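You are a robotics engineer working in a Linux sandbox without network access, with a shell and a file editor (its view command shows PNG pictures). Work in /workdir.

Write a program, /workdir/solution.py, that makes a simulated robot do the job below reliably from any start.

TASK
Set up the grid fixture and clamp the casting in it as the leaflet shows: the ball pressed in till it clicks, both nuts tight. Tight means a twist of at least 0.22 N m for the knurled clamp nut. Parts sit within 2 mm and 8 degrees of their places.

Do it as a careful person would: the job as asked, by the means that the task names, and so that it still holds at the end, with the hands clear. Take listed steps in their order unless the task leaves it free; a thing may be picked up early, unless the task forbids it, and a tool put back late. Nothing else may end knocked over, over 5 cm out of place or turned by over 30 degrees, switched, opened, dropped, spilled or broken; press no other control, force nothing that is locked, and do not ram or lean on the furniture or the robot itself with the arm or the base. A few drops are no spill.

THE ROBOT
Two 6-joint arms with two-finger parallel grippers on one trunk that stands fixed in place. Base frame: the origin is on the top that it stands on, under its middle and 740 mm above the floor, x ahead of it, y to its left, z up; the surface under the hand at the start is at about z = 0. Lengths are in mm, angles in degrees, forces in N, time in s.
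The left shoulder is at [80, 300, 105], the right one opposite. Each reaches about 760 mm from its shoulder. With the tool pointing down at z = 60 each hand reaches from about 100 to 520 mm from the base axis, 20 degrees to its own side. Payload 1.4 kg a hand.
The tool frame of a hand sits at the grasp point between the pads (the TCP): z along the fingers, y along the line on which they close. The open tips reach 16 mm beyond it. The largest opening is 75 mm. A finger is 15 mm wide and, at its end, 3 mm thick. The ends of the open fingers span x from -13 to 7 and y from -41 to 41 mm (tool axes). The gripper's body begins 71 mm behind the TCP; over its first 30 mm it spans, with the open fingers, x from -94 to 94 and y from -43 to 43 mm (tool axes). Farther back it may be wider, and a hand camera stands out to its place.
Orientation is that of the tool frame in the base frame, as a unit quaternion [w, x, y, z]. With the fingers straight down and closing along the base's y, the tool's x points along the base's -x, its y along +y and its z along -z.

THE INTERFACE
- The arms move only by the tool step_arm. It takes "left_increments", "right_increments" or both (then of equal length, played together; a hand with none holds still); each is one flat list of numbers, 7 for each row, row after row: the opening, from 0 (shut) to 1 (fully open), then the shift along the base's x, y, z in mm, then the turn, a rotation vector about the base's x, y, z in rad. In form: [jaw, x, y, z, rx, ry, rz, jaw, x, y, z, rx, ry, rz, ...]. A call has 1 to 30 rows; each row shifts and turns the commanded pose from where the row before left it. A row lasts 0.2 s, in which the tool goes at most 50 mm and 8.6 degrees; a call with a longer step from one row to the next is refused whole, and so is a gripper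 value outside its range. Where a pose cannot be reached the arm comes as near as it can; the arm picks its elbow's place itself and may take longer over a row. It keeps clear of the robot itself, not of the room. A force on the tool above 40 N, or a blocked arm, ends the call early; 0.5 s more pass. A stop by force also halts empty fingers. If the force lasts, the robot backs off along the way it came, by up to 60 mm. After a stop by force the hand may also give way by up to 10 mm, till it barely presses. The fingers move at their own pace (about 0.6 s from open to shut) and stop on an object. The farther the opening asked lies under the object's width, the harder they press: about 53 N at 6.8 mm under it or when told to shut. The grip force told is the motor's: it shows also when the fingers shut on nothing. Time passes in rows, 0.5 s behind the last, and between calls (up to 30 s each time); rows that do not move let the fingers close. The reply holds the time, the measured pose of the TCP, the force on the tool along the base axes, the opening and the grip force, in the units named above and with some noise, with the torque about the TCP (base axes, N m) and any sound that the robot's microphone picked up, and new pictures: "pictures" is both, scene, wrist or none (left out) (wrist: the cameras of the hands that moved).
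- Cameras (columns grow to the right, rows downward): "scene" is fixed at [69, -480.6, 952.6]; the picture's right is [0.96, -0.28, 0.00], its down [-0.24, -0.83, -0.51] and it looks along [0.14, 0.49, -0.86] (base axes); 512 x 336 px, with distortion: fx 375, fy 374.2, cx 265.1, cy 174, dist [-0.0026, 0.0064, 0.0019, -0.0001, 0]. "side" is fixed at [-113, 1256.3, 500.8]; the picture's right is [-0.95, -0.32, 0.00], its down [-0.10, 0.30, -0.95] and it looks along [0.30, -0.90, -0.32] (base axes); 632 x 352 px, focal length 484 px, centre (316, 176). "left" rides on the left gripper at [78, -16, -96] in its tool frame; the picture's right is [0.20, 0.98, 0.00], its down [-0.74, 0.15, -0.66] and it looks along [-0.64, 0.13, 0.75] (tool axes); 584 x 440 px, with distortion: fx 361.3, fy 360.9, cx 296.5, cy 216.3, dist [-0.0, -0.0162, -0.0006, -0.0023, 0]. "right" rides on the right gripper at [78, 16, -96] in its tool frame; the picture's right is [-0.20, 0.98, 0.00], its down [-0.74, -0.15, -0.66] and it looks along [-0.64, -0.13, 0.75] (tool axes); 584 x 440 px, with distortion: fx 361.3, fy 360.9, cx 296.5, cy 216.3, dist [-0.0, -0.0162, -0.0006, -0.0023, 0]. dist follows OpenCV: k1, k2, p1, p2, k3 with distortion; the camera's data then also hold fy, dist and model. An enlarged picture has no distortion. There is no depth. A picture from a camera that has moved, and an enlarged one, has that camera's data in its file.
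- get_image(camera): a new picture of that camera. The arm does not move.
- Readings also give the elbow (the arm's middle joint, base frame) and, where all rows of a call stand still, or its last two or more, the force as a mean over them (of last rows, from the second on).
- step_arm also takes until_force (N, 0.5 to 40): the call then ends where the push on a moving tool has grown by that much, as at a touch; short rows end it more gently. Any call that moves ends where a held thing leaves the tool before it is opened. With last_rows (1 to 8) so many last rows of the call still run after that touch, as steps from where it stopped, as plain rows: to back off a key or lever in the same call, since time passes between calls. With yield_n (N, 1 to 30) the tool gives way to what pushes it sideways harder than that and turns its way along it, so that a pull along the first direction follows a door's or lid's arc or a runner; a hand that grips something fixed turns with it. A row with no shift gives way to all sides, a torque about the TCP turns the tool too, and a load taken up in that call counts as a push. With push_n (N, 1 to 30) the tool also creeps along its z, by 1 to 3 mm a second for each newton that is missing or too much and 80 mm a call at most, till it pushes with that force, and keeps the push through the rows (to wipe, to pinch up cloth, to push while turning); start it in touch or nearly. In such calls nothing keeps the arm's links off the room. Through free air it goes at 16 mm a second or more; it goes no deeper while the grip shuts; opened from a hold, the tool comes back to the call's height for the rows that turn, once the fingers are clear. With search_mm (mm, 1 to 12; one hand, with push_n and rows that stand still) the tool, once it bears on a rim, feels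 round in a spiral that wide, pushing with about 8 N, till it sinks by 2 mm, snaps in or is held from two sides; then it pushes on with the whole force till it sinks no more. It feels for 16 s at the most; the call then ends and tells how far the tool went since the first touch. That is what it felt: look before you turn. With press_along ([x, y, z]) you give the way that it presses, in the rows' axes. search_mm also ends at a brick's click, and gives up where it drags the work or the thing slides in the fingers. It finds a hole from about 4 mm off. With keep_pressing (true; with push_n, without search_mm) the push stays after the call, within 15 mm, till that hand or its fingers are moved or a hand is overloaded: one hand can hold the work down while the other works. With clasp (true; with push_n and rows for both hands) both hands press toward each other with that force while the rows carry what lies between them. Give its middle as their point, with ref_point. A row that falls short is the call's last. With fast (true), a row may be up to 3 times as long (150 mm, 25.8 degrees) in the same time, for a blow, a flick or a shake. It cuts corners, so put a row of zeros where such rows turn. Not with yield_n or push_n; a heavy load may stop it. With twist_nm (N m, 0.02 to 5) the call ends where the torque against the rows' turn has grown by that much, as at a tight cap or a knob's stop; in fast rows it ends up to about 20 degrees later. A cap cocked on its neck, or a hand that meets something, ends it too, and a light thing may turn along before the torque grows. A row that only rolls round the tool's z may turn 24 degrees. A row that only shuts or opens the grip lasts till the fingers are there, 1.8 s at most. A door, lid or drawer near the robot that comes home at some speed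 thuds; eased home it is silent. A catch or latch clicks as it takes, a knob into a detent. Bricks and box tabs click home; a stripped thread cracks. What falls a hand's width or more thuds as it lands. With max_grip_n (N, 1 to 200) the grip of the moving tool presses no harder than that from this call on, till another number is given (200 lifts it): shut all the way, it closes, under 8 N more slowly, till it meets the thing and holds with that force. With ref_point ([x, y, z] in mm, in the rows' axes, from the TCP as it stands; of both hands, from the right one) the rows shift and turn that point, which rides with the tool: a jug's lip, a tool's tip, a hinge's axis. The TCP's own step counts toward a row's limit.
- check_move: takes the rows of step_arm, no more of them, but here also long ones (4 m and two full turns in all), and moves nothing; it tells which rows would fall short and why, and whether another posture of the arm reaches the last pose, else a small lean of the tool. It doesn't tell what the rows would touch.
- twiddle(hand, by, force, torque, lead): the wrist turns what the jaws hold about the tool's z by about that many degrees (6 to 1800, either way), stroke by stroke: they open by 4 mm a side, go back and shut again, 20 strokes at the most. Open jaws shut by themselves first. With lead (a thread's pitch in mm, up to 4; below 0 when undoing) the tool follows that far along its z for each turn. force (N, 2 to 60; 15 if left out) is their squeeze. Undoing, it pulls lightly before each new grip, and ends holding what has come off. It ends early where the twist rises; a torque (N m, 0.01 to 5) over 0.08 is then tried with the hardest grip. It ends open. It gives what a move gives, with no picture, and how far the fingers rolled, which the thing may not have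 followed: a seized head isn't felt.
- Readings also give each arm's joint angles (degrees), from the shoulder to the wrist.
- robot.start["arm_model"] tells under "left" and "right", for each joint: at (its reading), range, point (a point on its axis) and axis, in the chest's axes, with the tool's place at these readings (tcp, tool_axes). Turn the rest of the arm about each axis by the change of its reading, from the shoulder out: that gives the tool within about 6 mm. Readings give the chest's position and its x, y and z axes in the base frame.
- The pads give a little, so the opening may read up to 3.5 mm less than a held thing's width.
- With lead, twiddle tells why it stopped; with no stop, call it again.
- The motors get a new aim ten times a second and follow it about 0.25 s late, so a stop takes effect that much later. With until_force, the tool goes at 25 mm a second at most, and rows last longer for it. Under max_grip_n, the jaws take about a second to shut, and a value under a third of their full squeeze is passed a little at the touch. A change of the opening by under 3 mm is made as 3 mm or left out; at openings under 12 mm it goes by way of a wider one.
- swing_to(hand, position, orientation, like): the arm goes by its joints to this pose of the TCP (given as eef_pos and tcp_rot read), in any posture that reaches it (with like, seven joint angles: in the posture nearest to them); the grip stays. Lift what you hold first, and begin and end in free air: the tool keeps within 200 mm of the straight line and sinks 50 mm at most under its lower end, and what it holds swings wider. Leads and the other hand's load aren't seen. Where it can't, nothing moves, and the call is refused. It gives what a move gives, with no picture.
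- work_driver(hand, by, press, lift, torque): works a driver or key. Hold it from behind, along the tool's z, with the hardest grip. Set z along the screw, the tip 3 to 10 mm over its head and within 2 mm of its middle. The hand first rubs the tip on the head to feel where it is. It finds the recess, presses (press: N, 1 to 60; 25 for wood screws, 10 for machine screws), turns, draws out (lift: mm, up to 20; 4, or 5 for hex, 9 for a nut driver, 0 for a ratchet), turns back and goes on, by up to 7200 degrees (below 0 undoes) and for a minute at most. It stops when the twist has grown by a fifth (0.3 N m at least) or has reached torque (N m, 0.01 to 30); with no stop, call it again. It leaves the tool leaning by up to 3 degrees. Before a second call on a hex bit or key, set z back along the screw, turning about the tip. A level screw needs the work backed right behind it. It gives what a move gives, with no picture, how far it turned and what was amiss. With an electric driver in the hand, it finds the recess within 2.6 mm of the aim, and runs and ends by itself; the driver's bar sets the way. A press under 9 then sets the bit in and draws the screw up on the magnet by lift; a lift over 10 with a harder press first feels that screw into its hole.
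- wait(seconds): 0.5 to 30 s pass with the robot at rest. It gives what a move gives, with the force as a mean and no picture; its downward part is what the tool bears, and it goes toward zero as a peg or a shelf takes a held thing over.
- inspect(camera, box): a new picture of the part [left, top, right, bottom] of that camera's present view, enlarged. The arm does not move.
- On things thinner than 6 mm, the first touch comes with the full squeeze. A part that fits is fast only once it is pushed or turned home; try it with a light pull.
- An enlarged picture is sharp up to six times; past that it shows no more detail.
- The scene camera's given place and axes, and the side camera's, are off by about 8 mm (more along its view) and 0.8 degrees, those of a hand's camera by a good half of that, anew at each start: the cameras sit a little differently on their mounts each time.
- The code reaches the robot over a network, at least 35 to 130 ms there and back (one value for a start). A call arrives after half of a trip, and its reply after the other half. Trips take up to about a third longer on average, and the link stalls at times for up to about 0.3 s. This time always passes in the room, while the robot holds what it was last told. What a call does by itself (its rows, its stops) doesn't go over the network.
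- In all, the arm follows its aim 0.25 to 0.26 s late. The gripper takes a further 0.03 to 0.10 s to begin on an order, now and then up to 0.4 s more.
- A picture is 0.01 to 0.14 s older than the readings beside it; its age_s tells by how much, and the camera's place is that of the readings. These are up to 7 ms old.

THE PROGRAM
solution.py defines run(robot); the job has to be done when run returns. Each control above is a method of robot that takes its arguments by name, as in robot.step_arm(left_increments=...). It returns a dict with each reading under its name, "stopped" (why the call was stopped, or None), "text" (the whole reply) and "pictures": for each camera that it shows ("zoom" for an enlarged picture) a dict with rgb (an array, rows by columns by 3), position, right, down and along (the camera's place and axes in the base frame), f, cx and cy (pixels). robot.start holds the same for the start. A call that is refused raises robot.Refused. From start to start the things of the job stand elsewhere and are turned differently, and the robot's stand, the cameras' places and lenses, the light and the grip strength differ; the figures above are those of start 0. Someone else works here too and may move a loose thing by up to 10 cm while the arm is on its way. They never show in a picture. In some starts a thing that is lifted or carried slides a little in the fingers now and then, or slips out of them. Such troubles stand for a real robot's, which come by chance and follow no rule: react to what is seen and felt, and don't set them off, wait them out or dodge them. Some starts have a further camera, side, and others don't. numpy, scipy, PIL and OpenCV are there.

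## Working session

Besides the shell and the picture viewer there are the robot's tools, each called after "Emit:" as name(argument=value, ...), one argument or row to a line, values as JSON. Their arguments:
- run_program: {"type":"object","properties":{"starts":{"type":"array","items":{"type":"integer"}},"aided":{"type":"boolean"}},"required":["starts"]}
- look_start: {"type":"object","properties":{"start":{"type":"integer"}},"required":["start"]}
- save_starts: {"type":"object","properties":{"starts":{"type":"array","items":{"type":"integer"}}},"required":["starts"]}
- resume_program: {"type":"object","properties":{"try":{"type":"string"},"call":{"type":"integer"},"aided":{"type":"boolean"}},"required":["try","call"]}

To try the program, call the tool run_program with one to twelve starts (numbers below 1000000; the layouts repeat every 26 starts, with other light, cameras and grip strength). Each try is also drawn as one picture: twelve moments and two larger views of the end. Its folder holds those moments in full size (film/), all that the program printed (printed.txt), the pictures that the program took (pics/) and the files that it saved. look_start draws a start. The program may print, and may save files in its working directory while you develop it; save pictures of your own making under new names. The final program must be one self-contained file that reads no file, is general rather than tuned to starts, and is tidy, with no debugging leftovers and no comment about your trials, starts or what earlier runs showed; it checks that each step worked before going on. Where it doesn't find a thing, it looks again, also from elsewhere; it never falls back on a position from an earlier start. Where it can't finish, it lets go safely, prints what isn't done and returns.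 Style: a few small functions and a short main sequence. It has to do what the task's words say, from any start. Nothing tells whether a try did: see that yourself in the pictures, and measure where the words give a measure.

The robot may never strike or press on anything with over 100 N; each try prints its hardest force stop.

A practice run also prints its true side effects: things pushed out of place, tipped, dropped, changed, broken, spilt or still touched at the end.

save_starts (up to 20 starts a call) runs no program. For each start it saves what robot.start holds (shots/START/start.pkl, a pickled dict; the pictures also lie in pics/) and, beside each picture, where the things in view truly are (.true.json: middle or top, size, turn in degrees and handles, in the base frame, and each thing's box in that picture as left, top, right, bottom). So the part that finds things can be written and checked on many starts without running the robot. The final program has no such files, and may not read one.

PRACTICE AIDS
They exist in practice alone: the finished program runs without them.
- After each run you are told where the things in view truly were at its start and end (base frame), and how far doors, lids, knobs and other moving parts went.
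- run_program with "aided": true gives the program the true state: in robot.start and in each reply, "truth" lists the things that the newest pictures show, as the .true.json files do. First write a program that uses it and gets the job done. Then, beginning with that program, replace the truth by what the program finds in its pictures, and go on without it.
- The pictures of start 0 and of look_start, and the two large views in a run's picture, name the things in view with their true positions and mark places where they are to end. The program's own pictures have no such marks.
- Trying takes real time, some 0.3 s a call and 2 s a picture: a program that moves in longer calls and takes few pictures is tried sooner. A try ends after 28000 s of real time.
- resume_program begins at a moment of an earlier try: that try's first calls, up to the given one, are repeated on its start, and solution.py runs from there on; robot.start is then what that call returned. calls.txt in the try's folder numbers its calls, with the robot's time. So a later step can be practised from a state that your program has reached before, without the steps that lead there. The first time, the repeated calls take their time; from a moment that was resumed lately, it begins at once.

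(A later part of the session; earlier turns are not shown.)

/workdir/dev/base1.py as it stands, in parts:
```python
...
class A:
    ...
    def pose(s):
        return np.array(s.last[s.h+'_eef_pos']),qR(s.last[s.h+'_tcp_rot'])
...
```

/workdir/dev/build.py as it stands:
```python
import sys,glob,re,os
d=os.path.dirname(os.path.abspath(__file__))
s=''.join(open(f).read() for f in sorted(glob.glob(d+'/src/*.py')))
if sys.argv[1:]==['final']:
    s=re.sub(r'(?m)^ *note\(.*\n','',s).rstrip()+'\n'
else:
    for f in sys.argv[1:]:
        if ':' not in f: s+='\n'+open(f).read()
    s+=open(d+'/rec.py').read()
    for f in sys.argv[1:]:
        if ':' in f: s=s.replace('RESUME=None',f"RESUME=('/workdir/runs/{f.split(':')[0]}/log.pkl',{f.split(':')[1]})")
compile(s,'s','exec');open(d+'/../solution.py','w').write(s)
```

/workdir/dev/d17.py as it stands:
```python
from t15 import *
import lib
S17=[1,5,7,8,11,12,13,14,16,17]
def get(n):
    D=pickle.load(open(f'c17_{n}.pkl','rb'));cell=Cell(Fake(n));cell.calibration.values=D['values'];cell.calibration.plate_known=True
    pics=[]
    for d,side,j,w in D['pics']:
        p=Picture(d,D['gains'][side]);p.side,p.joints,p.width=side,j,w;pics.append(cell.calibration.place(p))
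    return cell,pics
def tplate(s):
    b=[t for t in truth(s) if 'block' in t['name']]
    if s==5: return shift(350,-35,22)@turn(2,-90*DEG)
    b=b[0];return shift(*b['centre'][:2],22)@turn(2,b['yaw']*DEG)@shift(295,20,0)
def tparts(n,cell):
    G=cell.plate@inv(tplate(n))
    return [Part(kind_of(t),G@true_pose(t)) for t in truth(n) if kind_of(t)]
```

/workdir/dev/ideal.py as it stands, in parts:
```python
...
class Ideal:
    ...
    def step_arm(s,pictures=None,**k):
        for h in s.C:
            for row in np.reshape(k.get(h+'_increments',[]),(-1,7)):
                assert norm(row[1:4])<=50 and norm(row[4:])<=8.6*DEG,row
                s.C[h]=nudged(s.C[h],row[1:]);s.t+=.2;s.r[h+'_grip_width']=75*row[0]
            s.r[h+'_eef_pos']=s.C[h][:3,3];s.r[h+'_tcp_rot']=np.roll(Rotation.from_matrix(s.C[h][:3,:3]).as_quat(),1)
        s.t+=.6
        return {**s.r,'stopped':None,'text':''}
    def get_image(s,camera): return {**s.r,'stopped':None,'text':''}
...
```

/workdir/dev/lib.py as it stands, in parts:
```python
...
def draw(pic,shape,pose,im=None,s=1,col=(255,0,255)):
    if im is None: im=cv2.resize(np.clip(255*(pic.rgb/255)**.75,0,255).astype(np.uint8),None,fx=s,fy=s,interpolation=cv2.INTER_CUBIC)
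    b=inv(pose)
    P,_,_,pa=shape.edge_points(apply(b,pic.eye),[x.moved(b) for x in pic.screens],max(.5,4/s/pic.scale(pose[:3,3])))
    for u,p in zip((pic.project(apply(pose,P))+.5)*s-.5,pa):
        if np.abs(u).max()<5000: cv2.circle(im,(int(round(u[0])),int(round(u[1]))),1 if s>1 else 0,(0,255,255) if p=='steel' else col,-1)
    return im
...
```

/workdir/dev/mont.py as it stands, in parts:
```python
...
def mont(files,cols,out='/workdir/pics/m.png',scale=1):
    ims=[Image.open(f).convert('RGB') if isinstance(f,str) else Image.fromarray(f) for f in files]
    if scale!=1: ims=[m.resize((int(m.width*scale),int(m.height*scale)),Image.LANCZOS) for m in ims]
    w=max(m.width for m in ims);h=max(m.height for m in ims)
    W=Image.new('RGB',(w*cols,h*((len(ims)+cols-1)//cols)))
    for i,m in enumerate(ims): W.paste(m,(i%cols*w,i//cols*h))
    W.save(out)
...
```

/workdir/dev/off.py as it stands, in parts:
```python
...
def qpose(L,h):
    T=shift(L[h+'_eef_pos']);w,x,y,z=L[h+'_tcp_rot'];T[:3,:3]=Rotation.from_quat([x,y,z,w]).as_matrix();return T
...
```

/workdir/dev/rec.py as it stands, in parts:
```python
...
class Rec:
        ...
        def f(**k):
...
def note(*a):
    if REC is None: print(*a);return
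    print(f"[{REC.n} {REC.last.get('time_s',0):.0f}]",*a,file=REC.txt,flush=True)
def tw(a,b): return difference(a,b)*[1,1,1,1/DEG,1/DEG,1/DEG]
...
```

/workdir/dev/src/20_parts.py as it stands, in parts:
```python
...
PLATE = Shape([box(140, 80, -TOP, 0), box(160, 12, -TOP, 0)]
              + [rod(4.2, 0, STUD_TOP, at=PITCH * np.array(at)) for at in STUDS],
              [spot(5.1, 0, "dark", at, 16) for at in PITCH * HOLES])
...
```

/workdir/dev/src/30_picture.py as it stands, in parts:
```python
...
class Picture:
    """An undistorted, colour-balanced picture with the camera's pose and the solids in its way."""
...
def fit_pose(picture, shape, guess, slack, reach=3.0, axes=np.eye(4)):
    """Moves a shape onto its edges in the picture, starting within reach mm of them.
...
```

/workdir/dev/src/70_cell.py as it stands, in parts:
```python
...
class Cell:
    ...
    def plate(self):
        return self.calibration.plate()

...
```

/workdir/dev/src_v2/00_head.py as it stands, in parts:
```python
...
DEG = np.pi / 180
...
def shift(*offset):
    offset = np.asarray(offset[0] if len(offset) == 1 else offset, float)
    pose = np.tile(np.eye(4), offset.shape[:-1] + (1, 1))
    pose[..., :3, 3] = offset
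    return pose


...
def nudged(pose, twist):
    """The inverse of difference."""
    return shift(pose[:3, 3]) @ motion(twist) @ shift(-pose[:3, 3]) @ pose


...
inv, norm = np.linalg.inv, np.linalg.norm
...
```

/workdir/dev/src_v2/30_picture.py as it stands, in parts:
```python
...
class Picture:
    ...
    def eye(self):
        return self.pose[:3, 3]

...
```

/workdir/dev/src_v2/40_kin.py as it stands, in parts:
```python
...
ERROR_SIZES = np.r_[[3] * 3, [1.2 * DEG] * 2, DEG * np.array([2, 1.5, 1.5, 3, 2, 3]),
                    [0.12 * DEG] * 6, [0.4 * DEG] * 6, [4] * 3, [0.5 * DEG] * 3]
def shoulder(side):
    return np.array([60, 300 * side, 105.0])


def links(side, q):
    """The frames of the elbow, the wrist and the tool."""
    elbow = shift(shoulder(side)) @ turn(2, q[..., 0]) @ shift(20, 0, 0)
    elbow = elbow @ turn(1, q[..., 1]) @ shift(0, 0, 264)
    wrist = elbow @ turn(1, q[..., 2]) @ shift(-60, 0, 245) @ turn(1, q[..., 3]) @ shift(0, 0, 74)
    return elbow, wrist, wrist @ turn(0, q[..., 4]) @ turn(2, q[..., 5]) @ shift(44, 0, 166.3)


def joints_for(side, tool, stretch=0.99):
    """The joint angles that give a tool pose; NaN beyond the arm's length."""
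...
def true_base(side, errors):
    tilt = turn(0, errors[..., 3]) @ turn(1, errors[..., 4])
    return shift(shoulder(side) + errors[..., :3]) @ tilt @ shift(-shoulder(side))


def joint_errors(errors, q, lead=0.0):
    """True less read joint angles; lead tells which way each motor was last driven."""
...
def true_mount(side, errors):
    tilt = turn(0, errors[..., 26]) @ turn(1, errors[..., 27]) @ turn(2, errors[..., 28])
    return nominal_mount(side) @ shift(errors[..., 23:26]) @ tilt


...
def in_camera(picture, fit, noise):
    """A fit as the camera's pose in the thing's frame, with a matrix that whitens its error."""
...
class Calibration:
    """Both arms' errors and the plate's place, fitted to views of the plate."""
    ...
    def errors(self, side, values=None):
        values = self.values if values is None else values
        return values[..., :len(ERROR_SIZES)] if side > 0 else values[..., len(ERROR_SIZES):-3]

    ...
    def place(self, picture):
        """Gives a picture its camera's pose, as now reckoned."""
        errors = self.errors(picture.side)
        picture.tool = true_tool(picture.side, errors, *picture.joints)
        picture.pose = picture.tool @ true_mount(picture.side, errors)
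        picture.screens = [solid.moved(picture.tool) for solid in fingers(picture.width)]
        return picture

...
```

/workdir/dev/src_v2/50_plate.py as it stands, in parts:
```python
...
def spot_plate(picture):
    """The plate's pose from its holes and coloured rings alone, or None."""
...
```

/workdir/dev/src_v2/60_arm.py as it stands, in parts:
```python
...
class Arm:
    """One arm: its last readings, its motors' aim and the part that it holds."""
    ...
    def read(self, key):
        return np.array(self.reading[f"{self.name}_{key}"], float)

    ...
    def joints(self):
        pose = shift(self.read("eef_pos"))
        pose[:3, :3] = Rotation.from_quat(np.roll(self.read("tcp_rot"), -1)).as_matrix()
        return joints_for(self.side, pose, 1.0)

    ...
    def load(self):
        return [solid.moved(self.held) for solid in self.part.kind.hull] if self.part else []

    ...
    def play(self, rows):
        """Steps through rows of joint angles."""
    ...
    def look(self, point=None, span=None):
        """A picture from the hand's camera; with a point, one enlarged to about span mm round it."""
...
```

```bash
cd /workdir/dev; cat > t32.py <<'E'
from d17 import *
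ims=[]
for n,i in [(16,2),(17,9)]:
    cell,pics=get(n);p=pics[i];g=spot_plate(p);f=fit_pose(p,PLATE,g,[5]*3+[2*DEG]*3,1.5)
    im=draw(p,PLATE,f.pose,s=1.5);ims.append(im)
    L=load(f'017_start{n}');idx=[j for j,l in enumerate(L) if l[0]=='get_image'][i]
    for j in range(idx-3,idx+3):
        nm,k,r=L[j];h='left' if p.side>0 else 'right'
        if nm=='step_arm': print(j,len(k.get(h+'_increments',[]))//7,r['time_s'],r[h+'_eef_pos'],r[h+'_joint angles'],r[h+'_wrist_force'],r[h+'_wrist_torque'])
        else: print(j,nm,r['pictures'][h]['age_s'],r['pictures'][h]['position'])
mont(ims,2)
E
python3 t32.py
```

```text
9 30 21.1 [210.6, -271.9, 272.9] [78.9, -62.5, 0.0, 119.7, 76.5, 137.1, -43.2] [0.9, 0.0, -1.7] [0.43, -0.11, 0.0]
10 9 23.4 [229.2, -221.7, 236.3] [84.7, -38.8, 0.0, 129.6, 82.2, 148.3, -59.0] [-0.6, -0.2, 0.4] [0.1, -0.09, -0.04]
11 1 24.2 [229.2, -222.7, 236.7] [84.8, -38.8, 0.0, 129.6, 82.7, 148.4, -59.1] [-2.3, -0.8, 1.1] [0.0, -0.1, -0.02]
12 get_image 0.045 [ 174.2 -283.2  329.9]
13 15 28.1 [405.2, -259.6, 143.5] [-0.3, 12.4, 0.0, 86.6, 80.0, 61.6, -106.6] [-3.8, 0.7, -1.8] [-0.09, 0.01, -0.02]
14 1 28.9 [405.3, -259.6, 143.6] [-0.3, 12.4, 0.0, 86.6, 80.0, 61.6, -106.6] [-3.7, 0.8, -1.9] [-0.03, 0.04, -0.04]
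32 get_image 0.044 [ 393.3 -152.5  303.3]
33 11 70.0 [187.8, -119.2, 162.4] [70.0, -7.2, 0.0, 130.7, -2.4, 96.7, 101.0] [2.3, -2.9, 2.8] [0.07, 0.08, -0.01]
34 1 70.8 [187.8, -119.4, 162.7] [70.0, -7.2, 0.0, 130.7, -2.4, 96.7, 100.9] [2.4, -3.7, 1.9] [0.06, 0.09, -0.03]
35 get_image 0.047 [ 89.6 -93.7 234.1]
36 30 77.8 [310.4, 7.8, 220.7] [55.6, -19.8, 0.0, 123.1, 23.0, 89.6, -102.7] [-1.7, 0.5, 0.1] [-0.02, 0.06, 0.05]
37 2 78.8 [313.5, 3.2, 200.4] [55.6, -16.7, 0.0, 123.2, 23.0, 89.4, -102.7] [-1.3, 1.9, -0.6] [-0.02, 0.0, 0.0]
```

View /workdir/pics/m.png

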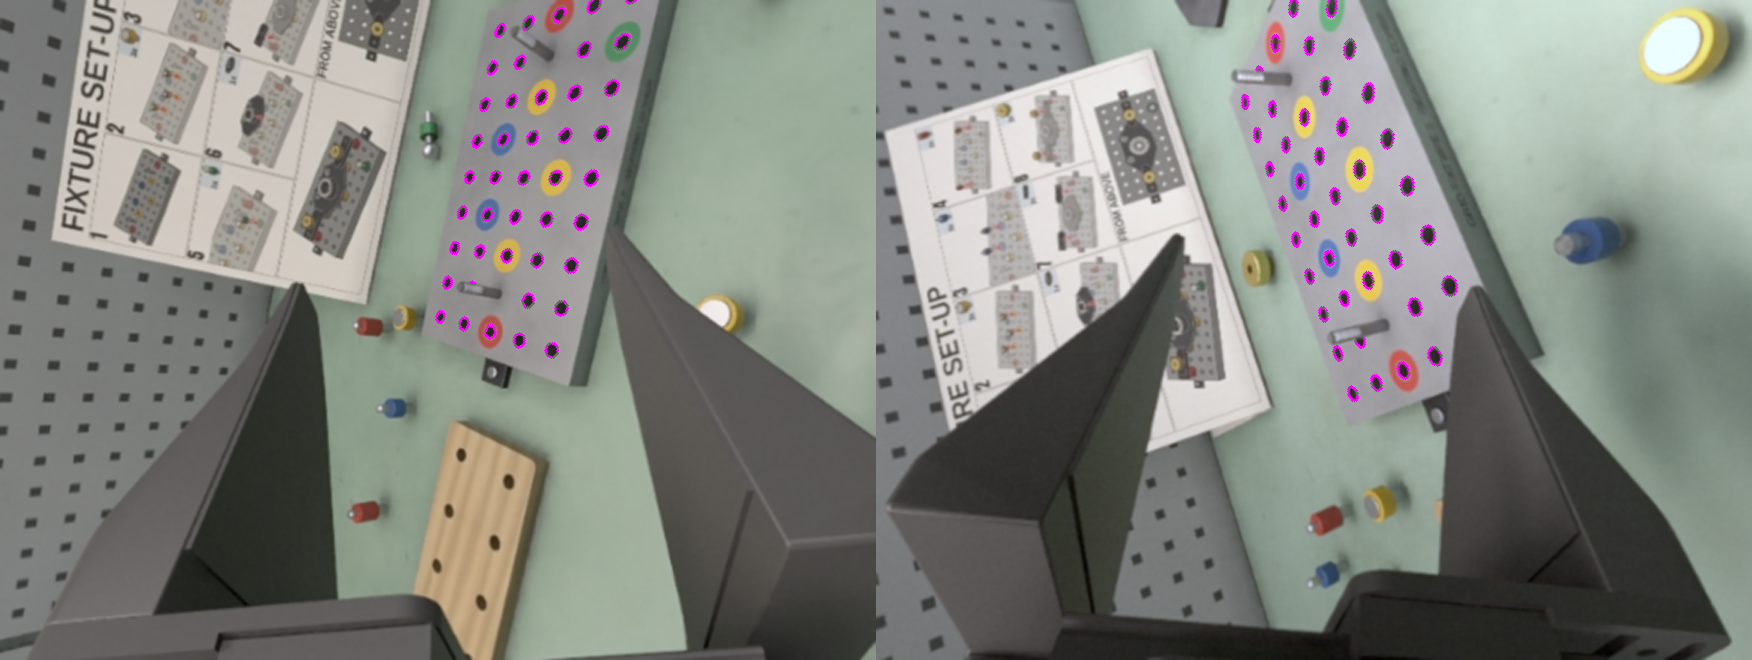

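```bash
cd /workdir/dev; cat > t33.py <<'E'
from d17 import *
def solve(self,rounds=2):
        steps = np.diag(self.sizes * 1e-3)
        for done in range(rounds):
            misfits = self.misfits(self.values + np.vstack([0 * steps[0], steps]))
            sizes = norm(misfits[0], axis=1)
            misfits = misfits.reshape(len(misfits), -1)
            rates = (misfits[1:] - misfits[0]) / 1e-3
            pull = rates @ misfits[0] + (self.values - self.priors) / self.sizes
            self.values = self.values - self.sizes * np.linalg.solve(rates @ rates.T + np.eye(len(rates)), pull)
        return sizes
for n in map(int,sys.argv[1:]):
    cell,pics=get(n);C=cell.calibration;V=[];C.priors[-3:]=C.values[-3:]
    for i,p in enumerate(pics):
        g=spot_plate(p)
        if g is not None:
            f=fit_pose(p,PLATE,g,[5]*3+[2*DEG]*3,1.5);C.views[p.side].append((*p.joints,*in_camera(p,f,C.NOISE)));V.append((i,p,f.pose,inv(p.pose)@f.pose))
    print(n,solve(C,8).round(1))
    for s in (1,-1): print((C.errors(s)/ERROR_SIZES).round(1))
E
python3 t33.py 16 17 1 5 7 8 11 12 13 14
```

```text
16 [ 0.7  0.4  0.7  0.8  0.7  0.9  0.6  4.9  4.8 15.9  6.6  6.9 10.7]
[ 0.4  1.1 -0.2 -0.  -0.6  1.1  0.1  0.4  0.6 -0.6 -0.1 -1.4 -0.1  0.1  0.2  0.7 -0.6  0.   0.6  0.1  0.5 -1.3  0.   0.7  0.5  0.8 -1.1 -0.3 -0.5]
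[-0.4 -1.1  4.   1.2 -3.2  2.   2.3  0.4 -1.8  0.6  0.2 -3.9  0.  -3.3 -6.4 -0.7 -0.8  0.   0.9  0.3 -2.5 -7.   0.  -0.7 -1.8  2.5 -0.  -2.3 -1.7]
17 [ 2.8  5.6 25.1  5.   3.7 15.7  7.1 14.5  1.2  1.1  0.6  0.9  0.6  1. ]
[-0.  -0.1 -0.5  0.8  1.2 -0.2 -0.1 -1.3  1.7 -0.4  1.3 -0.5  2.5 -2.   0.2  2.6  1.   0.   0.1  2.  -6.4 -0.6  0.  -0.5 -0.1 -1.   0.6 -0.   0.5]
[ 0.   0.1 -1.   0.  -0.7 -0.1 -0.   0.5  0.6  0.1 -0.5 -1.5  0.1 -0.1  0.2 -0.5 -0.4  0.   0.1  0.1  0.4 -0.4  0.   0.7  0.6  0.1  0.9 -0.5 -0.7]
1 [1.5 1.8 0.7 1.8 2.2 1.4 1.5 1.5 0.6 1.  0.9 1.3]
[ 0.2 -0.1 -0.2  0.1 -0.2  0.5  0.   0.4  1.  -0.6 -1.1 -0.5  0.4 -0.3 -0.4  0.2 -0.1  0.   0.8  0.3 -0.1  0.4  0.  -0.4 -0.5 -1.8 -0.6  1.2  1. ]
[-0.2  0.1  0.2 -0.3 -0.7  0.6  0.3  0.3 -0.   0.2 -0.4 -0.2 -0.3 -0.2 -0.   0.3  0.5  0.   0.2  0.1  1.  -0.2  0.  -0.7 -0.1 -0.5 -0.5 -0.2 -0. ]
5 [0.9 2.5 1.9 1.7 2.2 1.5 2.1 1.8 1.3 3.2 2.2 3.  2.3 2.  1.8 1.8]
[-0.1 -0.1 -0.4  0.1 -1.1 -0.4  0.6 -0.2  0.   0.2  0.8 -0.9 -0.5 -1.1 -0.6  0.3 -0.6  0.   1.2  0.9  0.3 -0.8  0.  -0.6  1.4  1.2  0.4 -0.4 -0. ]
[ 0.1  0.1 -0.3 -0.1 -0.4 -0.6  0.   0.2  0.8  0.2  0.4 -0.6  0.1 -0.6 -0.5 -0.7 -0.7  0.   0.3  0.4  1.2  0.1  0.   0.4  0.3  1.3 -0.7 -0.1 -0.1]
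7 [1.  1.1 0.8 1.7 0.8 0.6 1.  1.2 0.7 1.2 0.6 1.4 0.4]
[-0.   0.6 -0.2  0.2 -0.5 -0.1  0.1  0.  -0.4  0.1 -0.8 -0.  -0.6 -0.2 -0.1 -0.5 -1.2  0.   0.7  0.1  0.2  0.5  0.  -1.   1.  -2.8  0.   0.2  0.4]
[ 0.  -0.6  0.2 -0.2 -1.  -0.   0.6 -0.  -0.   0.6 -0.3 -0.7  0.3  0.2 -0.7 -0.3 -0.   0.   0.3  0.   0.5  0.3  0.  -0.8 -0.7  0.6 -0.2 -0.3 -0. ]
8 [0.9 0.7 0.3 0.6 0.8 0.8 1.2 1.1 1.1 0.8 0.4 0.6 0.8 0.9]
[ 0.  -0.   0.2  0.1 -0.4 -0.1  0.1  0.1 -0.4 -0.2 -0.5 -1.2 -0.2  0.2 -0.1 -0.2 -0.2  0.   0.7  0.2  0.4 -0.4  0.   0.4 -0.1  0.5  0.   0.5  0.2]
[-0.   0.  -0.6 -0.  -0.2  0.1 -0.3  0.1 -0.3  0.5 -0.4 -1.3 -0.1 -0.2 -0.5 -0.4 -0.3  0.   0.6 -0.   0.2 -0.2  0.   0.4  0.2  1.2 -0.2  0.2  0. ]
11 [0.8 0.8 0.9 0.3 0.9 0.6 0.8 0.5 1.5 1.2 1.  0.7 1.1 1.6 1.5]
[-0.   0.2 -0.3  0.4 -0.7 -0.2  0.1  0.2 -0.1  0.6 -0.  -1.1 -0.1  0.  -0.2  0.4 -0.2  0.   0.6  0.   0.5  0.1  0.  -1.6 -0.4  0.3 -0.2 -0.7 -0.1]
[ 0.  -0.2 -0.5 -0.  -0.7 -0.1  0.1  0.3  0.4  0.8  0.3 -0.8 -0.3 -0.1 -0.6 -0.8 -0.2  0.   0.7  0.1  0.7 -0.5  0.  -1.4  0.8  1.2 -0.9 -0.1  0.6]
12 [1.2 0.9 2.1 1.6 1.6 1.8 1.5 0.6 0.7 0.7 1.1 1.4]
[-0.3  0.8  0.4  0.5 -0.6 -0.7  0.1 -0.4 -1.5  1.5 -0.8 -1.2  0.   0.7  0.1  1.  -0.7  0.   1.  -0.1 -0.2 -0.9  0.   1.2  0.   0.7  0.1  0.1 -0.5]
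[ 0.3 -0.8 -0.4 -0.  -0.1 -1.2 -0.3  0.1  0.3 -0.1 -1.  -1.7  0.4 -0.3 -0.1 -1.2 -0.3  0.   0.3  0.   1.  -0.2  0.  -0.2  0.2  0.5  0.1 -0.3 -0.4]
13 [1.1 1.6 0.9 0.7 1.1 0.7 1.2 0.8 0.8 0.5 1.  0.5 0.6]
[-0.2 -0.3 -1.2  0.  -0.7 -0.6  0.2 -0.2 -0.6 -0.5 -0.1 -1.7 -0.7 -0.5 -0.1 -0.5 -0.8  0.   1.  -0.2 -0.3 -0.5  0.  -0.6 -0.4  2.8 -0.6 -0.1  0. ]
[ 0.2  0.3  0.1 -0.4 -0.7 -0.8  0.3  0.2  0.1 -0.7 -1.7 -1.2 -0.2 -0.4 -0.2  0.1 -0.2  0.   0.4  0.1  0.8 -0.2  0.   0.2  0.  -1.3 -0.1  0.9  0.3]
14 [0.9 1.3 0.7 1.6 1.  0.6 2.4 1.2 0.7 0.6 0.5 1.1]
[ 0.3  0.3 -0.6  0.4 -0.5  0.9  0.4  0.   1.3 -0.1 -0.5 -1.5 -0.2  0.4 -0.4 -0.1  0.   0.   0.3  0.2 -0.3 -0.2  0.  -0.8 -0.1  1.2 -0.5  0.2  0.4]
[-0.3 -0.3 -0.6  0.1 -0.9  1.   0.3 -0.  -0.3  0.7  0.6 -1.   0.1 -0.5 -0.3 -1.5 -0.   0.   0.4 -0.1  0.7 -0.4  0.  -0.7  1.4  0.1 -1.  -0.1  0.3]
```

```bash
cd /workdir/dev; cat > t34.py <<'E'
from d17 import *
for n,bad in ((16,2),(17,9)):
    cell,pics=get(n);C=cell.calibration;V=[];C.priors[-3:]=C.values[-3:]
    for i,p in enumerate(pics):
        g=spot_plate(p)
        if g is not None:
            f=fit_pose(p,PLATE,g,[5]*3+[2*DEG]*3,1.5);V.append((i,p,f.pose,inv(p.pose)@f.pose))
            if i!=bad: C.views[p.side].append((*p.joints,*in_camera(p,f,C.NOISE)))
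    C.solve(30)
    for i,p,_,rel in V:
        C.place(p);e=C.errors(p.side)
        tool=cell.plate@inv(rel)@inv(true_mount(p.side,e))
        q=joints_for(p.side,inv(true_base(p.side,e))@tool,1)
        print(n,i,(q-p.joints[0]-joint_errors(e,*p.joints))/DEG,'  total',(q-p.joints[0])/DEG,np.round(p.joints[0]/DEG),tw(tool,p.tool) if i==bad else '')
E
python3 t34.py
```

```text
16 0 [-0.01 -0.06  0.08 -0.08  0.03 -0.01]   total [ 2.6   0.   -0.33 -3.63  1.46 -0.66] [ 18. -25. 117.  61. -19.  96.] 
16 1 [-0.02 -0.02  0.04 -0.03 -0.07  0.02]   total [ 2.72  0.13 -0.37 -3.57  1.36 -0.59] [  9. -27. 117.  59. -22.  89.] 
16 2 [ 2.18 -1.99  0.87 -3.37  1.75 -3.84]   total [ 4.9  -1.96  0.44 -6.86  3.08 -4.46] [ 85. -39. 130.  83.  58. -59.] [-1.54  8.86  6.06  1.07 -2.15  3.64]
16 3 [-0.01 -0.06  0.04  0.03  0.02 -0.02]   total [ 2.74  0.07 -0.34 -3.5   1.46 -0.63] [  -0.   12.   87.   80.  -28. -107.] 
16 4 [ 0.01 -0.01 -0.01  0.05 -0.    0.03]   total [ 2.55  0.19 -0.44 -3.46  1.32 -0.62] [58. -3. 98. 73. 29. 97.] 
16 5 [-0.01 -0.02  0.06 -0.11  0.01 -0.03]   total [ 2.71  0.13 -0.35 -3.63  1.37 -0.64] [ 46.  23.  82.  78.  28. -82.] 
16 6 [-0.01 -0.04 -0.11  0.14 -0.06  0.01]   total [ 2.38  0.33  0.56  2.1  -1.45 -0.24] [-29.  10.  76.  73.  27.  14.] 
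16 7 [ 0.03 -0.02  0.06 -0.07  0.01 -0.01]   total [ 2.37  0.32  0.77  1.91 -1.02 -0.3 ] [-68. -26. 137.  17. -33.  95.] 
16 8 [ 0.06 -0.01  0.1  -0.16  0.04  0.11]   total [ 2.38  0.35  0.77  1.86 -0.86 -0.03] [ -70.   -0.  113.   23.  -28. -104.] 
16 9 [-0.05 -0.16  0.33 -0.23 -0.02 -0.02]   total [ 2.3   0.26  1.04  1.67 -1.   -0.31] [-71.  37.  45.  82. -40. 101.] 
16 10 [ 0.01 -0.07  0.14 -0.11  0.03  0.09]   total [ 2.1   0.37  0.81  1.84 -0.91 -0.04] [-64.  45.  37.  80. -24. -56.] 
16 11 [-0.07 -0.05  0.07 -0.1  -0.05 -0.17]   total [ 2.01  0.33  0.78  1.86 -1.52 -0.3 ] [ -22.   -3.  105.   37.   42. -112.] 
16 12 [-0.02 -0.11  0.17 -0.1  -0.07 -0.05]   total [ 2.28  0.32  0.84  1.86 -1.57 -0.34] [ -36.   43.   39.   76.   24. -108.] 
17 0 [ 0.19 -0.16  0.18 -0.14  0.29  0.21]   total [-0.22 -0.21  1.03  1.56  0.58 -1.3 ] [ 18. -25. 117.  61. -20.  96.] 
17 1 [ 0.1   0.    0.08 -0.13  0.08 -0.01]   total [-0.13 -0.04  0.96  1.6   0.25 -1.52] [  8. -23. 111.  70.  -7. 103.] 
17 2 [0.21 0.06 0.11 0.   0.11 0.3 ]   total [ 0.09  0.02  0.96  1.62  0.15 -1.21] [  68.  -24.  128.   75.   45. -105.] 
17 3 [-0.01 -0.1  -0.05  0.09  0.05  0.05]   total [-0.07 -0.17  0.83  1.82  0.36 -1.39] [ -18.  -31.  109.   83.  -17. -112.] 
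17 4 [-0.09  0.03 -0.12  0.08 -0.09 -0.07]   total [-0.15 -0.03  0.76  1.79  0.02 -1.5 ] [ 67. -32. 117.  82.  31. 105.] 
17 5 [-0.05  0.06  0.06 -0.03 -0.13 -0.14]   total [-0.17  0.01  0.91  1.64  0.25 -1.59] [-39. -43. 138.  67. -46.  59.] 
17 7 [ 0.09  0.1  -0.24  0.16  0.04  0.04]   total [ 0.18  1.26 -0.81  3.23  0.09  3.7 ] [-67.  21.  55.  74. -15. 101.] 
17 8 [-0.14 -4.46  8.68 -4.89 -0.36 -0.26]   total [-0.35 -3.21  8.3  -1.79 -0.41  3.53] [ -40.   60.   22.   77.   44. -106.] 
17 9 [ 0.35  0.12 -2.43 -0.31  0.45  0.39]   total [ 0.49  1.45 -3.08  2.73  0.46  4.04] [ -70.   -7.  131.   -3.   -7. -101.] [ 4.54 -8.76 18.92 -2.39 -0.96 -0.25]
17 10 [ 0.39 -0.08  0.37 -0.43  0.53  0.42]   total [ 0.27  1.09 -0.01  2.65  0.64  4.07] [-56. -17. 123.  23.   0. 103.] 
17 11 [-0.05  0.34 -0.41  0.04  0.01  0.05]   total [ 0.09  1.45 -0.95  3.12  0.07  3.84] [-76.  31.  53.  72. -16. -39.] 
17 12 [-0.02  0.17  0.06 -0.29  0.05 -0.11]   total [-0.19  1.51 -0.58  2.76 -0.    3.68] [-35. -12. 136.   2.  47. -84.] 
17 13 [ 0.08  0.9  -1.96  1.25  0.02 -0.01]   total [ 0.19  2.13 -2.61  4.32 -0.11  3.65] [-51.  47.  33.  80.  22.  39.] 
17 14 [-0.2   0.16 -0.31  0.21 -0.28 -0.05]   total [-0.06  1.47 -0.95  3.26 -0.34  3.74] [ -62.    9.   77.   55.    8. -105.] 
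```

```bash
cd /workdir/dev; cat > exp/o1.py <<'E'
def run(robot):
    h='right' if robot.start['time_s']<40 else 'left'
    def pic(tag):
        d=robot.get_image(camera=h)['pictures'][h];p=Picture(d,[1,1,1.05])
        p.pose=shift(d['position']);p.pose[:3,:3]=Rotation.from_matrix(np.c_[d['right'],d['down'],d['along']]).as_matrix()
        g=spot_plate(p)
        if g is None: print(tag,'none');return
        f=fit_pose(p,PLATE,g,[5]*3+[2*DEG]*3,1.5);print(tag,d['age_s'],f.pose[:3,3],Rotation.from_matrix(f.pose[:3,:3]).as_euler('xyz',degrees=True))
    pic('first');pic('again');robot.wait(seconds=2);pic('waited')
    for d in ([0,0,10],[0,0,-10],[10,0,0],[-10,0,0],[0,10,0],[0,0,25],[0,0,25]):
        r=robot.step_arm(pictures='none',**{h+'_increments':[1,*d,0,0,0]+[1,0,0,0,0,0,0]*2});print(r[h+'_joint angles'],r[h+'_wrist_force']);pic(str(d))
E
python3 build.py exp/o1.py
```

```text
(no output)
```

Emit:
resume_program(
  try="017_start16",
  call=11,
)

```text
start 16: the program ran to its end; ended at 37 s after 18 calls; force stops 0; side effects: none; picture: runs/018_start16/film.png
truly, at the start (base frame, mm): yellow rest pad middle [246.0, -192.0, 14.0], turned -107.0 degrees; yellow rest pad middle [399.0, 40.0, 14.0], turned -18.0 degrees; yellow rest pad middle [398.0, -314.0, 14.0], turned -118.0 degrees; blue locating pin middle [331.0, 89.0, 21.0], turned -88.0 degrees; blue locating pin middle [71.0, -84.0, 21.0], turned 74.0 degrees; red heel post middle [418.0, 86.0, 22.0], turned -118.0 degrees; red heel post middle [262.0, 168.0, 22.0], turned -133.0 degrees; bearing cover casting middle [608.0, -284.0, 13.0], turned -53.0 degrees; black strap clamp middle [397.0, -432.0, 6.0], turned -136.0 degrees; black strap clamp middle [640.0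, -480.0, 6.0], turned -57.0 degrees; green tooling ball middle [545.0, -60.0, 9.0], turned 156.0 degrees; knurled clamp nut middle [481.0, -319.0, 10.0], turned -44.0 degrees; knurled clamp nut middle [531.0, -448.0, 10.0], turned -152.0 degrees; locator block middle [191.0, 64.0, 9.0], turned -45.0 degrees; fixture leaflet middle [675.0, 17.0, 133.0], turned -47.0 degrees
truly, at the end (base frame, mm): yellow rest pad middle [246.0, -192.0, 14.0], turned -107.0 degrees; yellow rest pad middle [399.0, 40.0, 14.0], turned -18.0 degrees; yellow rest pad middle [398.0, -314.0, 14.0], turned -118.0 degrees; blue locating pin middle [331.0, 89.0, 21.0], turned -88.0 degrees; blue locating pin middle [71.0, -84.0, 21.0], turned 74.0 degrees; red heel post middle [418.0, 86.0, 22.0], turned -118.0 degrees; red heel post middle [262.0, 168.0, 22.0], turned -133.0 degrees; bearing cover casting middle [608.0, -284.0, 13.0], turned -53.0 degrees; black strap clamp middle [397.0, -432.0, 6.0], turned -136.0 degrees; black strap clamp middle [640.0, -480.0, 6.0], turned -57.0 degrees; green tooling ball middle [545.0, -60.0, 9.0], turned 156.0 degrees; knurled clamp nut middle [481.0, -319.0, 10.0], turned -44.0 degrees; knurled clamp nut middle [531.0, -448.0, 10.0], turned -152.0 degrees; locator block middle [191.0, 64.0, 9.0], turned -45.0 degrees
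first 0.045 [ 416.5  -185.06   -9.89] [ -6.34  -0.2  -49.11]
again 0.026 [ 419.3  -171.94   -1.92] [ -5.17  -0.74 -47.22]
waited 0.044 [ 417.73 -166.5    -1.47] [ -5.04  -0.67 -46.43]
[84.3, -37.9, 0.0, 128.1, 82.8, 147.6, -59.8] [2.0, -0.8, -2.3]
[0, 0, 10] 0.035 [ 418.39 -166.3     0.53] [ -5.02  -0.95 -46.12]
[84.4, -38.1, 0.0, 129.5, 82.8, 147.6, -59.6] [0.6, 0.6, 1.1]
[0, 0, -10] 0.029 [ 417.69 -164.81   -0.1 ] [ -4.91  -0.64 -46.12]
[79.6, -39.6, 0.0, 130.7, 76.7, 146.1, -68.0] [-2.4, 0.8, 1.0]
[10, 0, 0] 0.023 [ 415.68 -161.87   -2.77] [ -4.88  -0.02 -46.19]
[84.1, -38.3, 0.0, 130.5, 82.4, 147.2, -60.0] [1.0, -1.8, -0.7]
[-10, 0, 0] 0.028 [ 416.91 -162.97   -1.33] [ -4.97  -0.56 -45.99]
[84.8, -35.6, 0.0, 129.7, 82.5, 147.4, -58.5] [0.3, -1.1, -1.8]
[0, 10, 0] 0.022 [ 417.05 -162.35   -0.06] [ -4.82  -0.4  -46.01]
[84.9, -34.1, 0.0, 123.3, 83.4, 147.4, -58.5] [2.8, 0.1, -2.3]
[0, 0, 25] 0.036 [ 419.97 -165.09    4.42] [ -4.63  -1.03 -45.79]
[84.5, -34.0, 0.0, 121.7, 83.3, 147.2, -59.5] [3.0, -0.9, -3.3]
[0, 0, 25] 0.039 [ 420.6  -166.08    4.91] [ -4.59  -1.09 -45.92]
calls 18 real 13 cpu 2
```

Emit:
resume_program(
  try="017_start17",
  call=34,
)

```text
start 17: the program ran to its end; ended at 84 s after 18 calls; force stops 0; side effects: none; picture: runs/019_start17/film.png
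truly, at the start (base frame, mm): yellow rest pad middle [405.0, 152.0, 14.0], turned -11.0 degrees; yellow rest pad middle [157.0, -174.0, 14.0], turned -119.0 degrees; yellow rest pad middle [429.0, -38.0, 14.0], turned -80.0 degrees; blue locating pin middle [213.0, -132.0, 21.0], turned 180.0 degrees; blue locating pin middle [543.0, 15.0, 21.0], turned 9.0 degrees; red heel post middle [504.0, -31.0, 22.0], turned 1.0 degrees; red heel post middle [138.0, -33.0, 22.0], turned 17.0 degrees; bearing cover casting middle [442.0, -525.0, 13.0], turned 106.0 degrees; black strap clamp middle [153.0, -596.0, 6.0], turned -9.0 degrees; black strap clamp middle [431.0, -665.0, 6.0], turned -28.0 degrees; green tooling ball middle [479.0, 35.0, 9.0], turned -131.0 degrees; knurled clamp nut middle [341.0, -457.0, 10.0], turned 99.0 degrees; knurled clamp nut middle [497.0, -251.0, 10.0], turned 168.0 degrees; locator block middle [330.0, 60.0, 9.0], turned -90.0 degrees; fixture leaflet middle [671.0, -348.0, 133.0], turned -91.0 degrees
truly, at the end (base frame, mm): yellow rest pad middle [405.0, 152.0, 14.0], turned -11.0 degrees; yellow rest pad middle [157.0, -174.0, 14.0], turned -119.0 degrees; yellow rest pad middle [429.0, -38.0, 14.0], turned -80.0 degrees; blue locating pin middle [213.0, -132.0, 21.0], turned 180.0 degrees; blue locating pin middle [543.0, 15.0, 21.0], turned 9.0 degrees; red heel post middle [504.0, -31.0, 22.0], turned 1.0 degrees; red heel post middle [138.0, -33.0, 22.0], turned 17.0 degrees; bearing cover casting middle [442.0, -525.0, 13.0], turned 106.0 degrees; black strap clamp middle [153.0, -596.0, 6.0], turned -9.0 degrees; black strap clamp middle [431.0, -665.0, 6.0], turned -28.0 degrees; green tooling ball middle [479.0,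 35.0, 9.0], turned -131.0 degrees; knurled clamp nut middle [341.0, -457.0, 10.0], turned 99.0 degrees; knurled clamp nut middle [497.0, -251.0, 10.0], turned 168.0 degrees; locator block middle [330.0, 60.0, 9.0], turned -90.0 degrees
first 0.047 [ 339.43 -234.23   17.65] [ -2.77  -2.64 -87.95]
again 0.03 [ 343.99 -241.73   34.09] [ -2.17  -4.06 -87.9 ]
waited 0.025 [ 347.71 -247.29   47.84] [ -1.64  -5.18 -87.82]
[70.1, -8.1, 0.0, 131.1, -0.8, 96.7, 100.9] [2.2, 0.6, -1.0]
[0, 0, 10] 0.042 [ 348.65 -247.22   48.31] [ -1.6   -5.18 -87.8 ]
[70.1, -8.0, 0.0, 131.3, -2.6, 96.7, 100.9] [0.7, -1.1, 1.7]
[0, 0, -10] 0.026 [ 347.22 -247.69   47.31] [ -1.74  -5.17 -87.9 ]
[68.7, -7.6, 0.0, 131.5, -2.8, 96.0, 99.9] [-1.4, 0.9, 1.5]
[10, 0, 0] 0.033 [ 350.28 -246.48   47.75] [ -1.68  -5.2  -87.69]
[70.0, -7.6, 0.0, 131.5, -2.7, 96.8, 100.2] [0.8, -1.4, 0.5]
[-10, 0, 0] 0.017 [ 347.53 -247.54   47.64] [ -1.74  -5.23 -87.83]
[69.8, -9.2, 0.0, 133.3, -2.7, 96.7, 100.2] [1.0, -2.6, 0.3]
[0, 10, 0] 0.045 [ 350.01 -245.89   48.21] [ -1.74  -5.21 -87.62]
[69.7, -11.3, 0.0, 130.1, 3.0, 96.7, 100.1] [-1.2, -0.1, -1.7]
[0, 0, 25] 0.019 [ 350.37 -247.54   48.76] [ -1.7   -5.2  -87.65]
[69.6, -12.4, 0.0, 125.5, 8.8, 96.6, 100.1] [-0.2, 0.5, -1.6]
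[0, 0, 25] 0.026 [ 350.08 -248.96   48.83] [ -1.71  -5.2  -87.63]
calls 18 real 12 cpu 1
```

```bash
cd /workdir/dev; cat > t35.py <<'E'
from d17 import *
out=[]
for n in S17:
    cell,pics=get(n);C=cell.calibration;V=[];C.priors[-3:]=C.values[-3:]
    L=load(f'017_start{n}');idx=[i for i,l in enumerate(L) if l[0]=='get_image']
    cmd={h:qpose(L[0][2],h) for h in('left','right')};Q={h:[] for h in cmd};at={}
    for j,(nm,k,r) in enumerate(L):
        if nm=='step_arm':
            for h in cmd:
                rows=np.reshape(k.get(h+'_increments',[]),(-1,7))
                for row in rows: cmd[h]=nudged(cmd[h],row[1:]);Q[h].append(joints_for(1 if h=='left' else -1,cmd[h],1))
        elif nm=='get_image': at[j]=np.array(Q[k['camera']][-14:])
    for i,p in enumerate(pics):
        g=spot_plate(p)
        if g is not None:
            f=fit_pose(p,PLATE,g,[5]*3+[2*DEG]*3,1.5);V.append((i,p,f.pose,inv(p.pose)@f.pose))
            if (n,i) not in((16,2),(17,9)): C.views[p.side].append((*p.joints,*in_camera(p,f,C.NOISE)))
    C.solve(20)
    for i,p,_,rel in V:
        C.place(p);d=tw(p.pose@rel,cell.plate);v=np.abs(np.diff(at[idx[i]],axis=0)).max(0)/DEG
        j=idx[i];ts=[L[x][2].get('time_s') for x in (j-3,j-2,j-1)];nr=len(list(v for k_,v in L[j-2][1].items() if 'incr' in k_)[0])//7
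        out.append((norm(d[:3]),n,i,v.round(1),nr,ts))
for o in sorted(out,key=lambda o:-o[0])[:14]: print(*o)
print()
for o in sorted(out,key=lambda o:-o[3][:4].max())[:14]: print(*o)
E
python3 t35.py
```

```text
30.985851577926578 17 9 [ 3.   6.8 11.   8.5  5.2  0.6] 11 [None, 70.0, 70.8]
29.746804230390673 16 2 [2.7 5.1 1.7 0.7 2.8 5.3] 9 [21.1, 23.4, 24.2]
1.882811943407474 5 3 [180.   21.2   2.3  72.2 115.4 180. ] 17 [24.6, 28.6, 29.4]
1.8415245321579912 5 1 [5.9 6.  2.3 7.5 1.4 6.9] 6 [None, 14.3, 15.1]
1.8027478410172337 17 11 [1.2 2.6 3.9 2.7 1.  7.9] 19 [None, 84.2, 85.0]
1.6689795276142723 5 9 [4.7 2.2 1.5 3.8 5.3 2.7] 29 [None, 72.4, 73.2]
1.4619290989937979 5 5 [1.5 0.7 1.3 0.1 1.2 5.8] 8 [41.4, 43.6, 44.4]
1.4362408657557315 17 8 [0.8 1.2 1.  0.2 1.8 6.3] 4 [64.8, 66.2, 67.0]
1.2665716084092995 14 0 [5.9 6.  2.1 1.1 1.4 6.9] 17 [7.2, 11.2, 12.1]
1.2154626907196833 5 14 [0.  1.5 1.9 1.2 0.4 7. ] 2 [111.5, 112.5, 113.3]
1.187773539128563 1 6 [4.9 0.1 0.6 0.2 1.8 1.6] 18 [43.4, 47.6, 48.4]
1.1663012402138218 5 12 [0.5 2.5 2.2 1.2 0.8 6.6] 3 [99.2, 100.4, 101.2]
1.1569982256588927 7 5 [4.  0.2 0.7 0.8 3.8 2. ] 24 [None, 38.3, 39.1]
1.1521454392415862 1 7 [4.3 2.1 2.5 1.4 4.6 2.3] 19 [None, 53.0, 53.8]

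1.882811943407474 5 3 [180.   21.2   2.3  72.2 115.4 180. ] 17 [24.6, 28.6, 29.4]
0.3960650671104193 11 10 [ 4.  10.4 12.8  9.4  4.   1.2] 8 [None, 76.4, 77.2]
0.11542401557080069 14 11 [ 0.3  8.3 12.4  9.3  0.1  3. ] 9 [None, 85.4, 86.2]
0.2757224019145389 8 11 [ 0.3  8.2 12.3  9.3  0.   3. ] 9 [None, 88.8, 89.7]
0.21310761874747908 16 12 [ 2.6  8.  11.4  6.9  4.1  3.5] 7 [None, 90.4, 91.2]
30.985851577926578 17 9 [ 3.   6.8 11.   8.5  5.2  0.6] 11 [None, 70.0, 70.8]
0.2848915395282217 13 12 [ 0.7  5.9 10.3  7.5  0.8  6.7] 6 [89.3, 91.2, 92.0]
0.7802088988267425 5 13 [1.8 9.4 8.7 4.7 1.9 6.6] 9 [None, 103.9, 104.7]
0.17156563602406846 11 9 [4.  5.7 9.2 7.9 4.  1.2] 8 [None, 73.1, 73.9]
0.5594396816018673 11 8 [2.2 2.4 8.8 4.2 0.6 7.4] 6 [68.1, 69.8, 70.6]
0.4353439749831072 17 5 [8.8 0.9 1.8 1.3 6.5 3.8] 13 [None, 41.7, 42.5]
0.36564803319549866 7 11 [3.1 6.7 8.7 7.2 3.1 5.5] 8 [None, 83.4, 84.2]
0.17339551063937378 13 4 [3.7 7.8 8.7 5.  4.6 0.3] 10 [None, 30.8, 31.6]
0.7947934935968685 1 11 [3.2 6.7 8.6 7.1 3.2 5.9] 8 [None, 82.2, 83.0]
```

```bash
cd /workdir/dev; cat > exp/o1.py <<'E'
def run(robot):
    import pickle
    f=open('/workdir/runs/017_start17/log.pkl','rb');L=[pickle.load(f) for _ in range(34)]
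    h='left';D=[]
    r=robot.step_arm(**L[33][1]);print(r['time_s'],r['text'])
    for i in range(12): D.append(robot.get_image(camera=h)['pictures'][h])
    print(robot.wait(seconds=.5)['time_s'])
    for d in D:
        p=Picture(d,[1,1,1.05])
        p.pose=shift(d['position']);p.pose[:3,:3]=Rotation.from_matrix(np.c_[d['right'],d['down'],d['along']]).as_matrix()
        g=spot_plate(p)
        if g is None: print('none');continue
        f=fit_pose(p,PLATE,g,[5]*3+[2*DEG]*3,1.5);print(d['age_s'],d['position'],f.pose[:3,3],Rotation.from_matrix(f.pose[:3,:3]).as_euler('xyz',degrees=True))
E
python3 build.py exp/o1.py
```

```text
(no output)
```

Emit:
resume_program(
  try="017_start17",
  call=32,
)

```text
start 17: the program ran to its end; ended at 72 s after 14 calls; force stops 0; side effects: none; picture: runs/020_start17/film.png
truly, at the start (base frame, mm): yellow rest pad middle [405.0, 152.0, 14.0], turned -11.0 degrees; yellow rest pad middle [157.0, -174.0, 14.0], turned -119.0 degrees; yellow rest pad middle [429.0, -38.0, 14.0], turned -80.0 degrees; blue locating pin middle [213.0, -132.0, 21.0], turned 180.0 degrees; blue locating pin middle [543.0, 15.0, 21.0], turned 9.0 degrees; red heel post middle [504.0, -31.0, 22.0], turned 1.0 degrees; red heel post middle [138.0, -33.0, 22.0], turned 17.0 degrees; bearing cover casting middle [442.0, -525.0, 13.0], turned 106.0 degrees; black strap clamp middle [153.0, -596.0, 6.0], turned -9.0 degrees; black strap clamp middle [431.0, -665.0, 6.0], turned -28.0 degrees; green tooling ball middle [479.0, 35.0, 9.0], turned -131.0 degrees; knurled clamp nut middle [341.0, -457.0, 10.0], turned 99.0 degrees; knurled clamp nut middle [497.0, -251.0, 10.0], turned 168.0 degrees; locator block middle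 [330.0, 60.0, 9.0], turned -90.0 degrees; fixture leaflet middle [671.0, -348.0, 133.0], turned -91.0 degrees
truly, at the end (base frame, mm): yellow rest pad middle [405.0, 152.0, 14.0], turned -11.0 degrees; yellow rest pad middle [157.0, -174.0, 14.0], turned -119.0 degrees; yellow rest pad middle [429.0, -38.0, 14.0], turned -80.0 degrees; blue locating pin middle [213.0, -132.0, 21.0], turned 180.0 degrees; blue locating pin middle [543.0, 15.0, 21.0], turned 9.0 degrees; red heel post middle [504.0, -31.0, 22.0], turned 1.0 degrees; red heel post middle [138.0, -33.0, 22.0], turned 17.0 degrees; bearing cover casting middle [442.0, -525.0, 13.0], turned 106.0 degrees; black strap clamp middle [153.0, -596.0, 6.0], turned -9.0 degrees; black strap clamp middle [431.0, -665.0, 6.0], turned -28.0 degrees; green tooling ball middle [479.0, 35.0, 9.0], turned -131.0 degrees; knurled clamp nut middle [341.0, -457.0, 10.0], turned 99.0 degrees; knurled clamp nut middle [497.0, -251.0, 10.0], turned 168.0 degrees; locator block middle [330.0, 60.0, 9.0], turned -90.0 degrees
69.9 time_s: 69.9
left_eef_pos: [187.8, -118.5, 160.8]
left_tcp_rot: [0.09, -0.259, 0.83, -0.485]
left_wrist_force: [2.2, -4.0, 1.2]
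left_wrist_torque: [0.02, 0.08, 0.05]
left_grip_width: 75.0
left_grip_force: 0.1
left_joint angles: [70.0, -7.2, 0.0, 131.2, -3.0, 96.8, 100.8]
left_elbow: [55.1, 311.9, 366.9]
right_eef_pos: [168.9, -529.1, 260.4]
right_tcp_rot: [0.233, 0.518, 0.811, -0.142]
right_wrist_force: [-0.7, 1.3, -2.2]
right_wrist_torque: [-0.05, -0.04, -0.01]
right_grip_width: 75.0
right_grip_force: 0.0
right_joint angles: [-65.0, -15.7, 0.0, 88.7, 75.4, 89.5, 0.3]
right_elbow: [37.9, -253.1, 359.1]
left joints allow a turn about the tool's z of: [220.0, -10.0]
chest position: [0.1, 0.0, 105.0]
chest axes: [[1.0, 0.0, 0.0], [0.0, 1.0, 0.0], [0.0, 0.0, 1.0]]
72.3
0.015 [ 89.1 -92.4 231.5] [ 330.23 -217.87  -14.84] [ -3.88   0.21 -88.14]
0.015 [ 89.4 -93.3 233.9] [ 331.89 -221.48   -8.71] [ -3.65  -0.35 -88.11]
0.025 [ 89.5 -93.8 235.3] [ 333.31 -224.36   -3.19] [ -3.47  -0.84 -88.07]
0.025 [ 89.5 -93.7 234.9] [ 335.12 -227.26    2.6 ] [ -3.25  -1.34 -88.03]
0.034 [ 89.4 -93.7 234.5] [ 336.59 -230.11    8.73] [ -3.1   -1.86 -88.02]
0.034 [ 89.4 -93.7 234.5] [ 338.43 -233.11   14.8 ] [ -2.88  -2.4  -88.  ]
0.044 [ 89.4 -93.7 234.5] [ 340.12 -236.     21.1 ] [ -2.65  -2.92 -87.97]
0.021 [ 89.4 -93.8 234.6] [ 342.32 -239.77   29.3 ] [ -2.36  -3.62 -87.93]
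0.02 [ 89.4 -93.7 234.4] [ 344.08 -242.45   35.28] [ -2.12  -4.15 -87.91]
0.04 [ 89.4 -93.7 234.4] [ 345.7  -245.16   41.75] [ -1.9   -4.69 -87.89]
0.04 [ 89.  -93.3 233. ] [ 346.61 -246.74   45.62] [ -1.77  -5.01 -87.88]
0.016 [ 89.1 -92.9 231.6] [ 347.67 -247.57   48.  ] [ -1.67  -5.19 -87.86]
calls 14 real 9 cpu 2
```

```bash
cd /workdir/dev; cat > exp/o1.py <<'E'
def run(robot):
    C=Calibration();st=robot.start
    st['pictures']={'left':robot.get_image(camera='left')['pictures']['left']}
    arm=Arm(robot,1,C);ref=DEG*np.array([-55.6,-16.7,123.2,22.9,0.5,102.6])
    def see():
        p=arm.look();g=spot_plate(p)
        return None if g is None else fit_pose(p,PLATE,g,[5]*3+[2*DEG]*3,1.5).pose
    arm.play(arm.rows([ref]));arm.play(np.array([ref]*15));P0=see()
    for q in ([-56,30,45,60,0,103],[-56,30,35,60,0,103],[-56,30,29,60,0,103],[-56,30,23,60,0,103],[-40,55,33,77,44,103],[-40,58,27,77,44,103],[-40,60,22,77,44,103],
              [-56,-40,110,80,0,103],[-56,-50,110,80,0,103],[-56,-60,115,80,0,103],[-56,-17,110,60,60,103],[-56,-17,110,60,72,103],[-56,-17,110,60,82,103],[-56,-17,110,60,-75,103]):
        q=DEG*np.array(q,float)
        try:
            arm.play(arm.rows([q]));arm.play(np.array([q]*20));got=(arm.joints-q)/DEG;el=arm.read('elbow')-links(1,arm.joints)[0][:3,3]
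            arm.play(arm.rows([ref]));a=see()
            arm.play(np.array([ref]*20));b=see()
        except Trouble as e: note(e);continue
        w=(links(1,q)[2]@[-44,0,-166.3,1])[:2]-shoulder(1)[:2]
        note(q/DEG,round(norm(w)),got,el,'\n     ',None if a is None else tw(a,P0),None if b is None else tw(b,P0))
E
python3 build.py exp/o1.py
```

```text
(no output)
```

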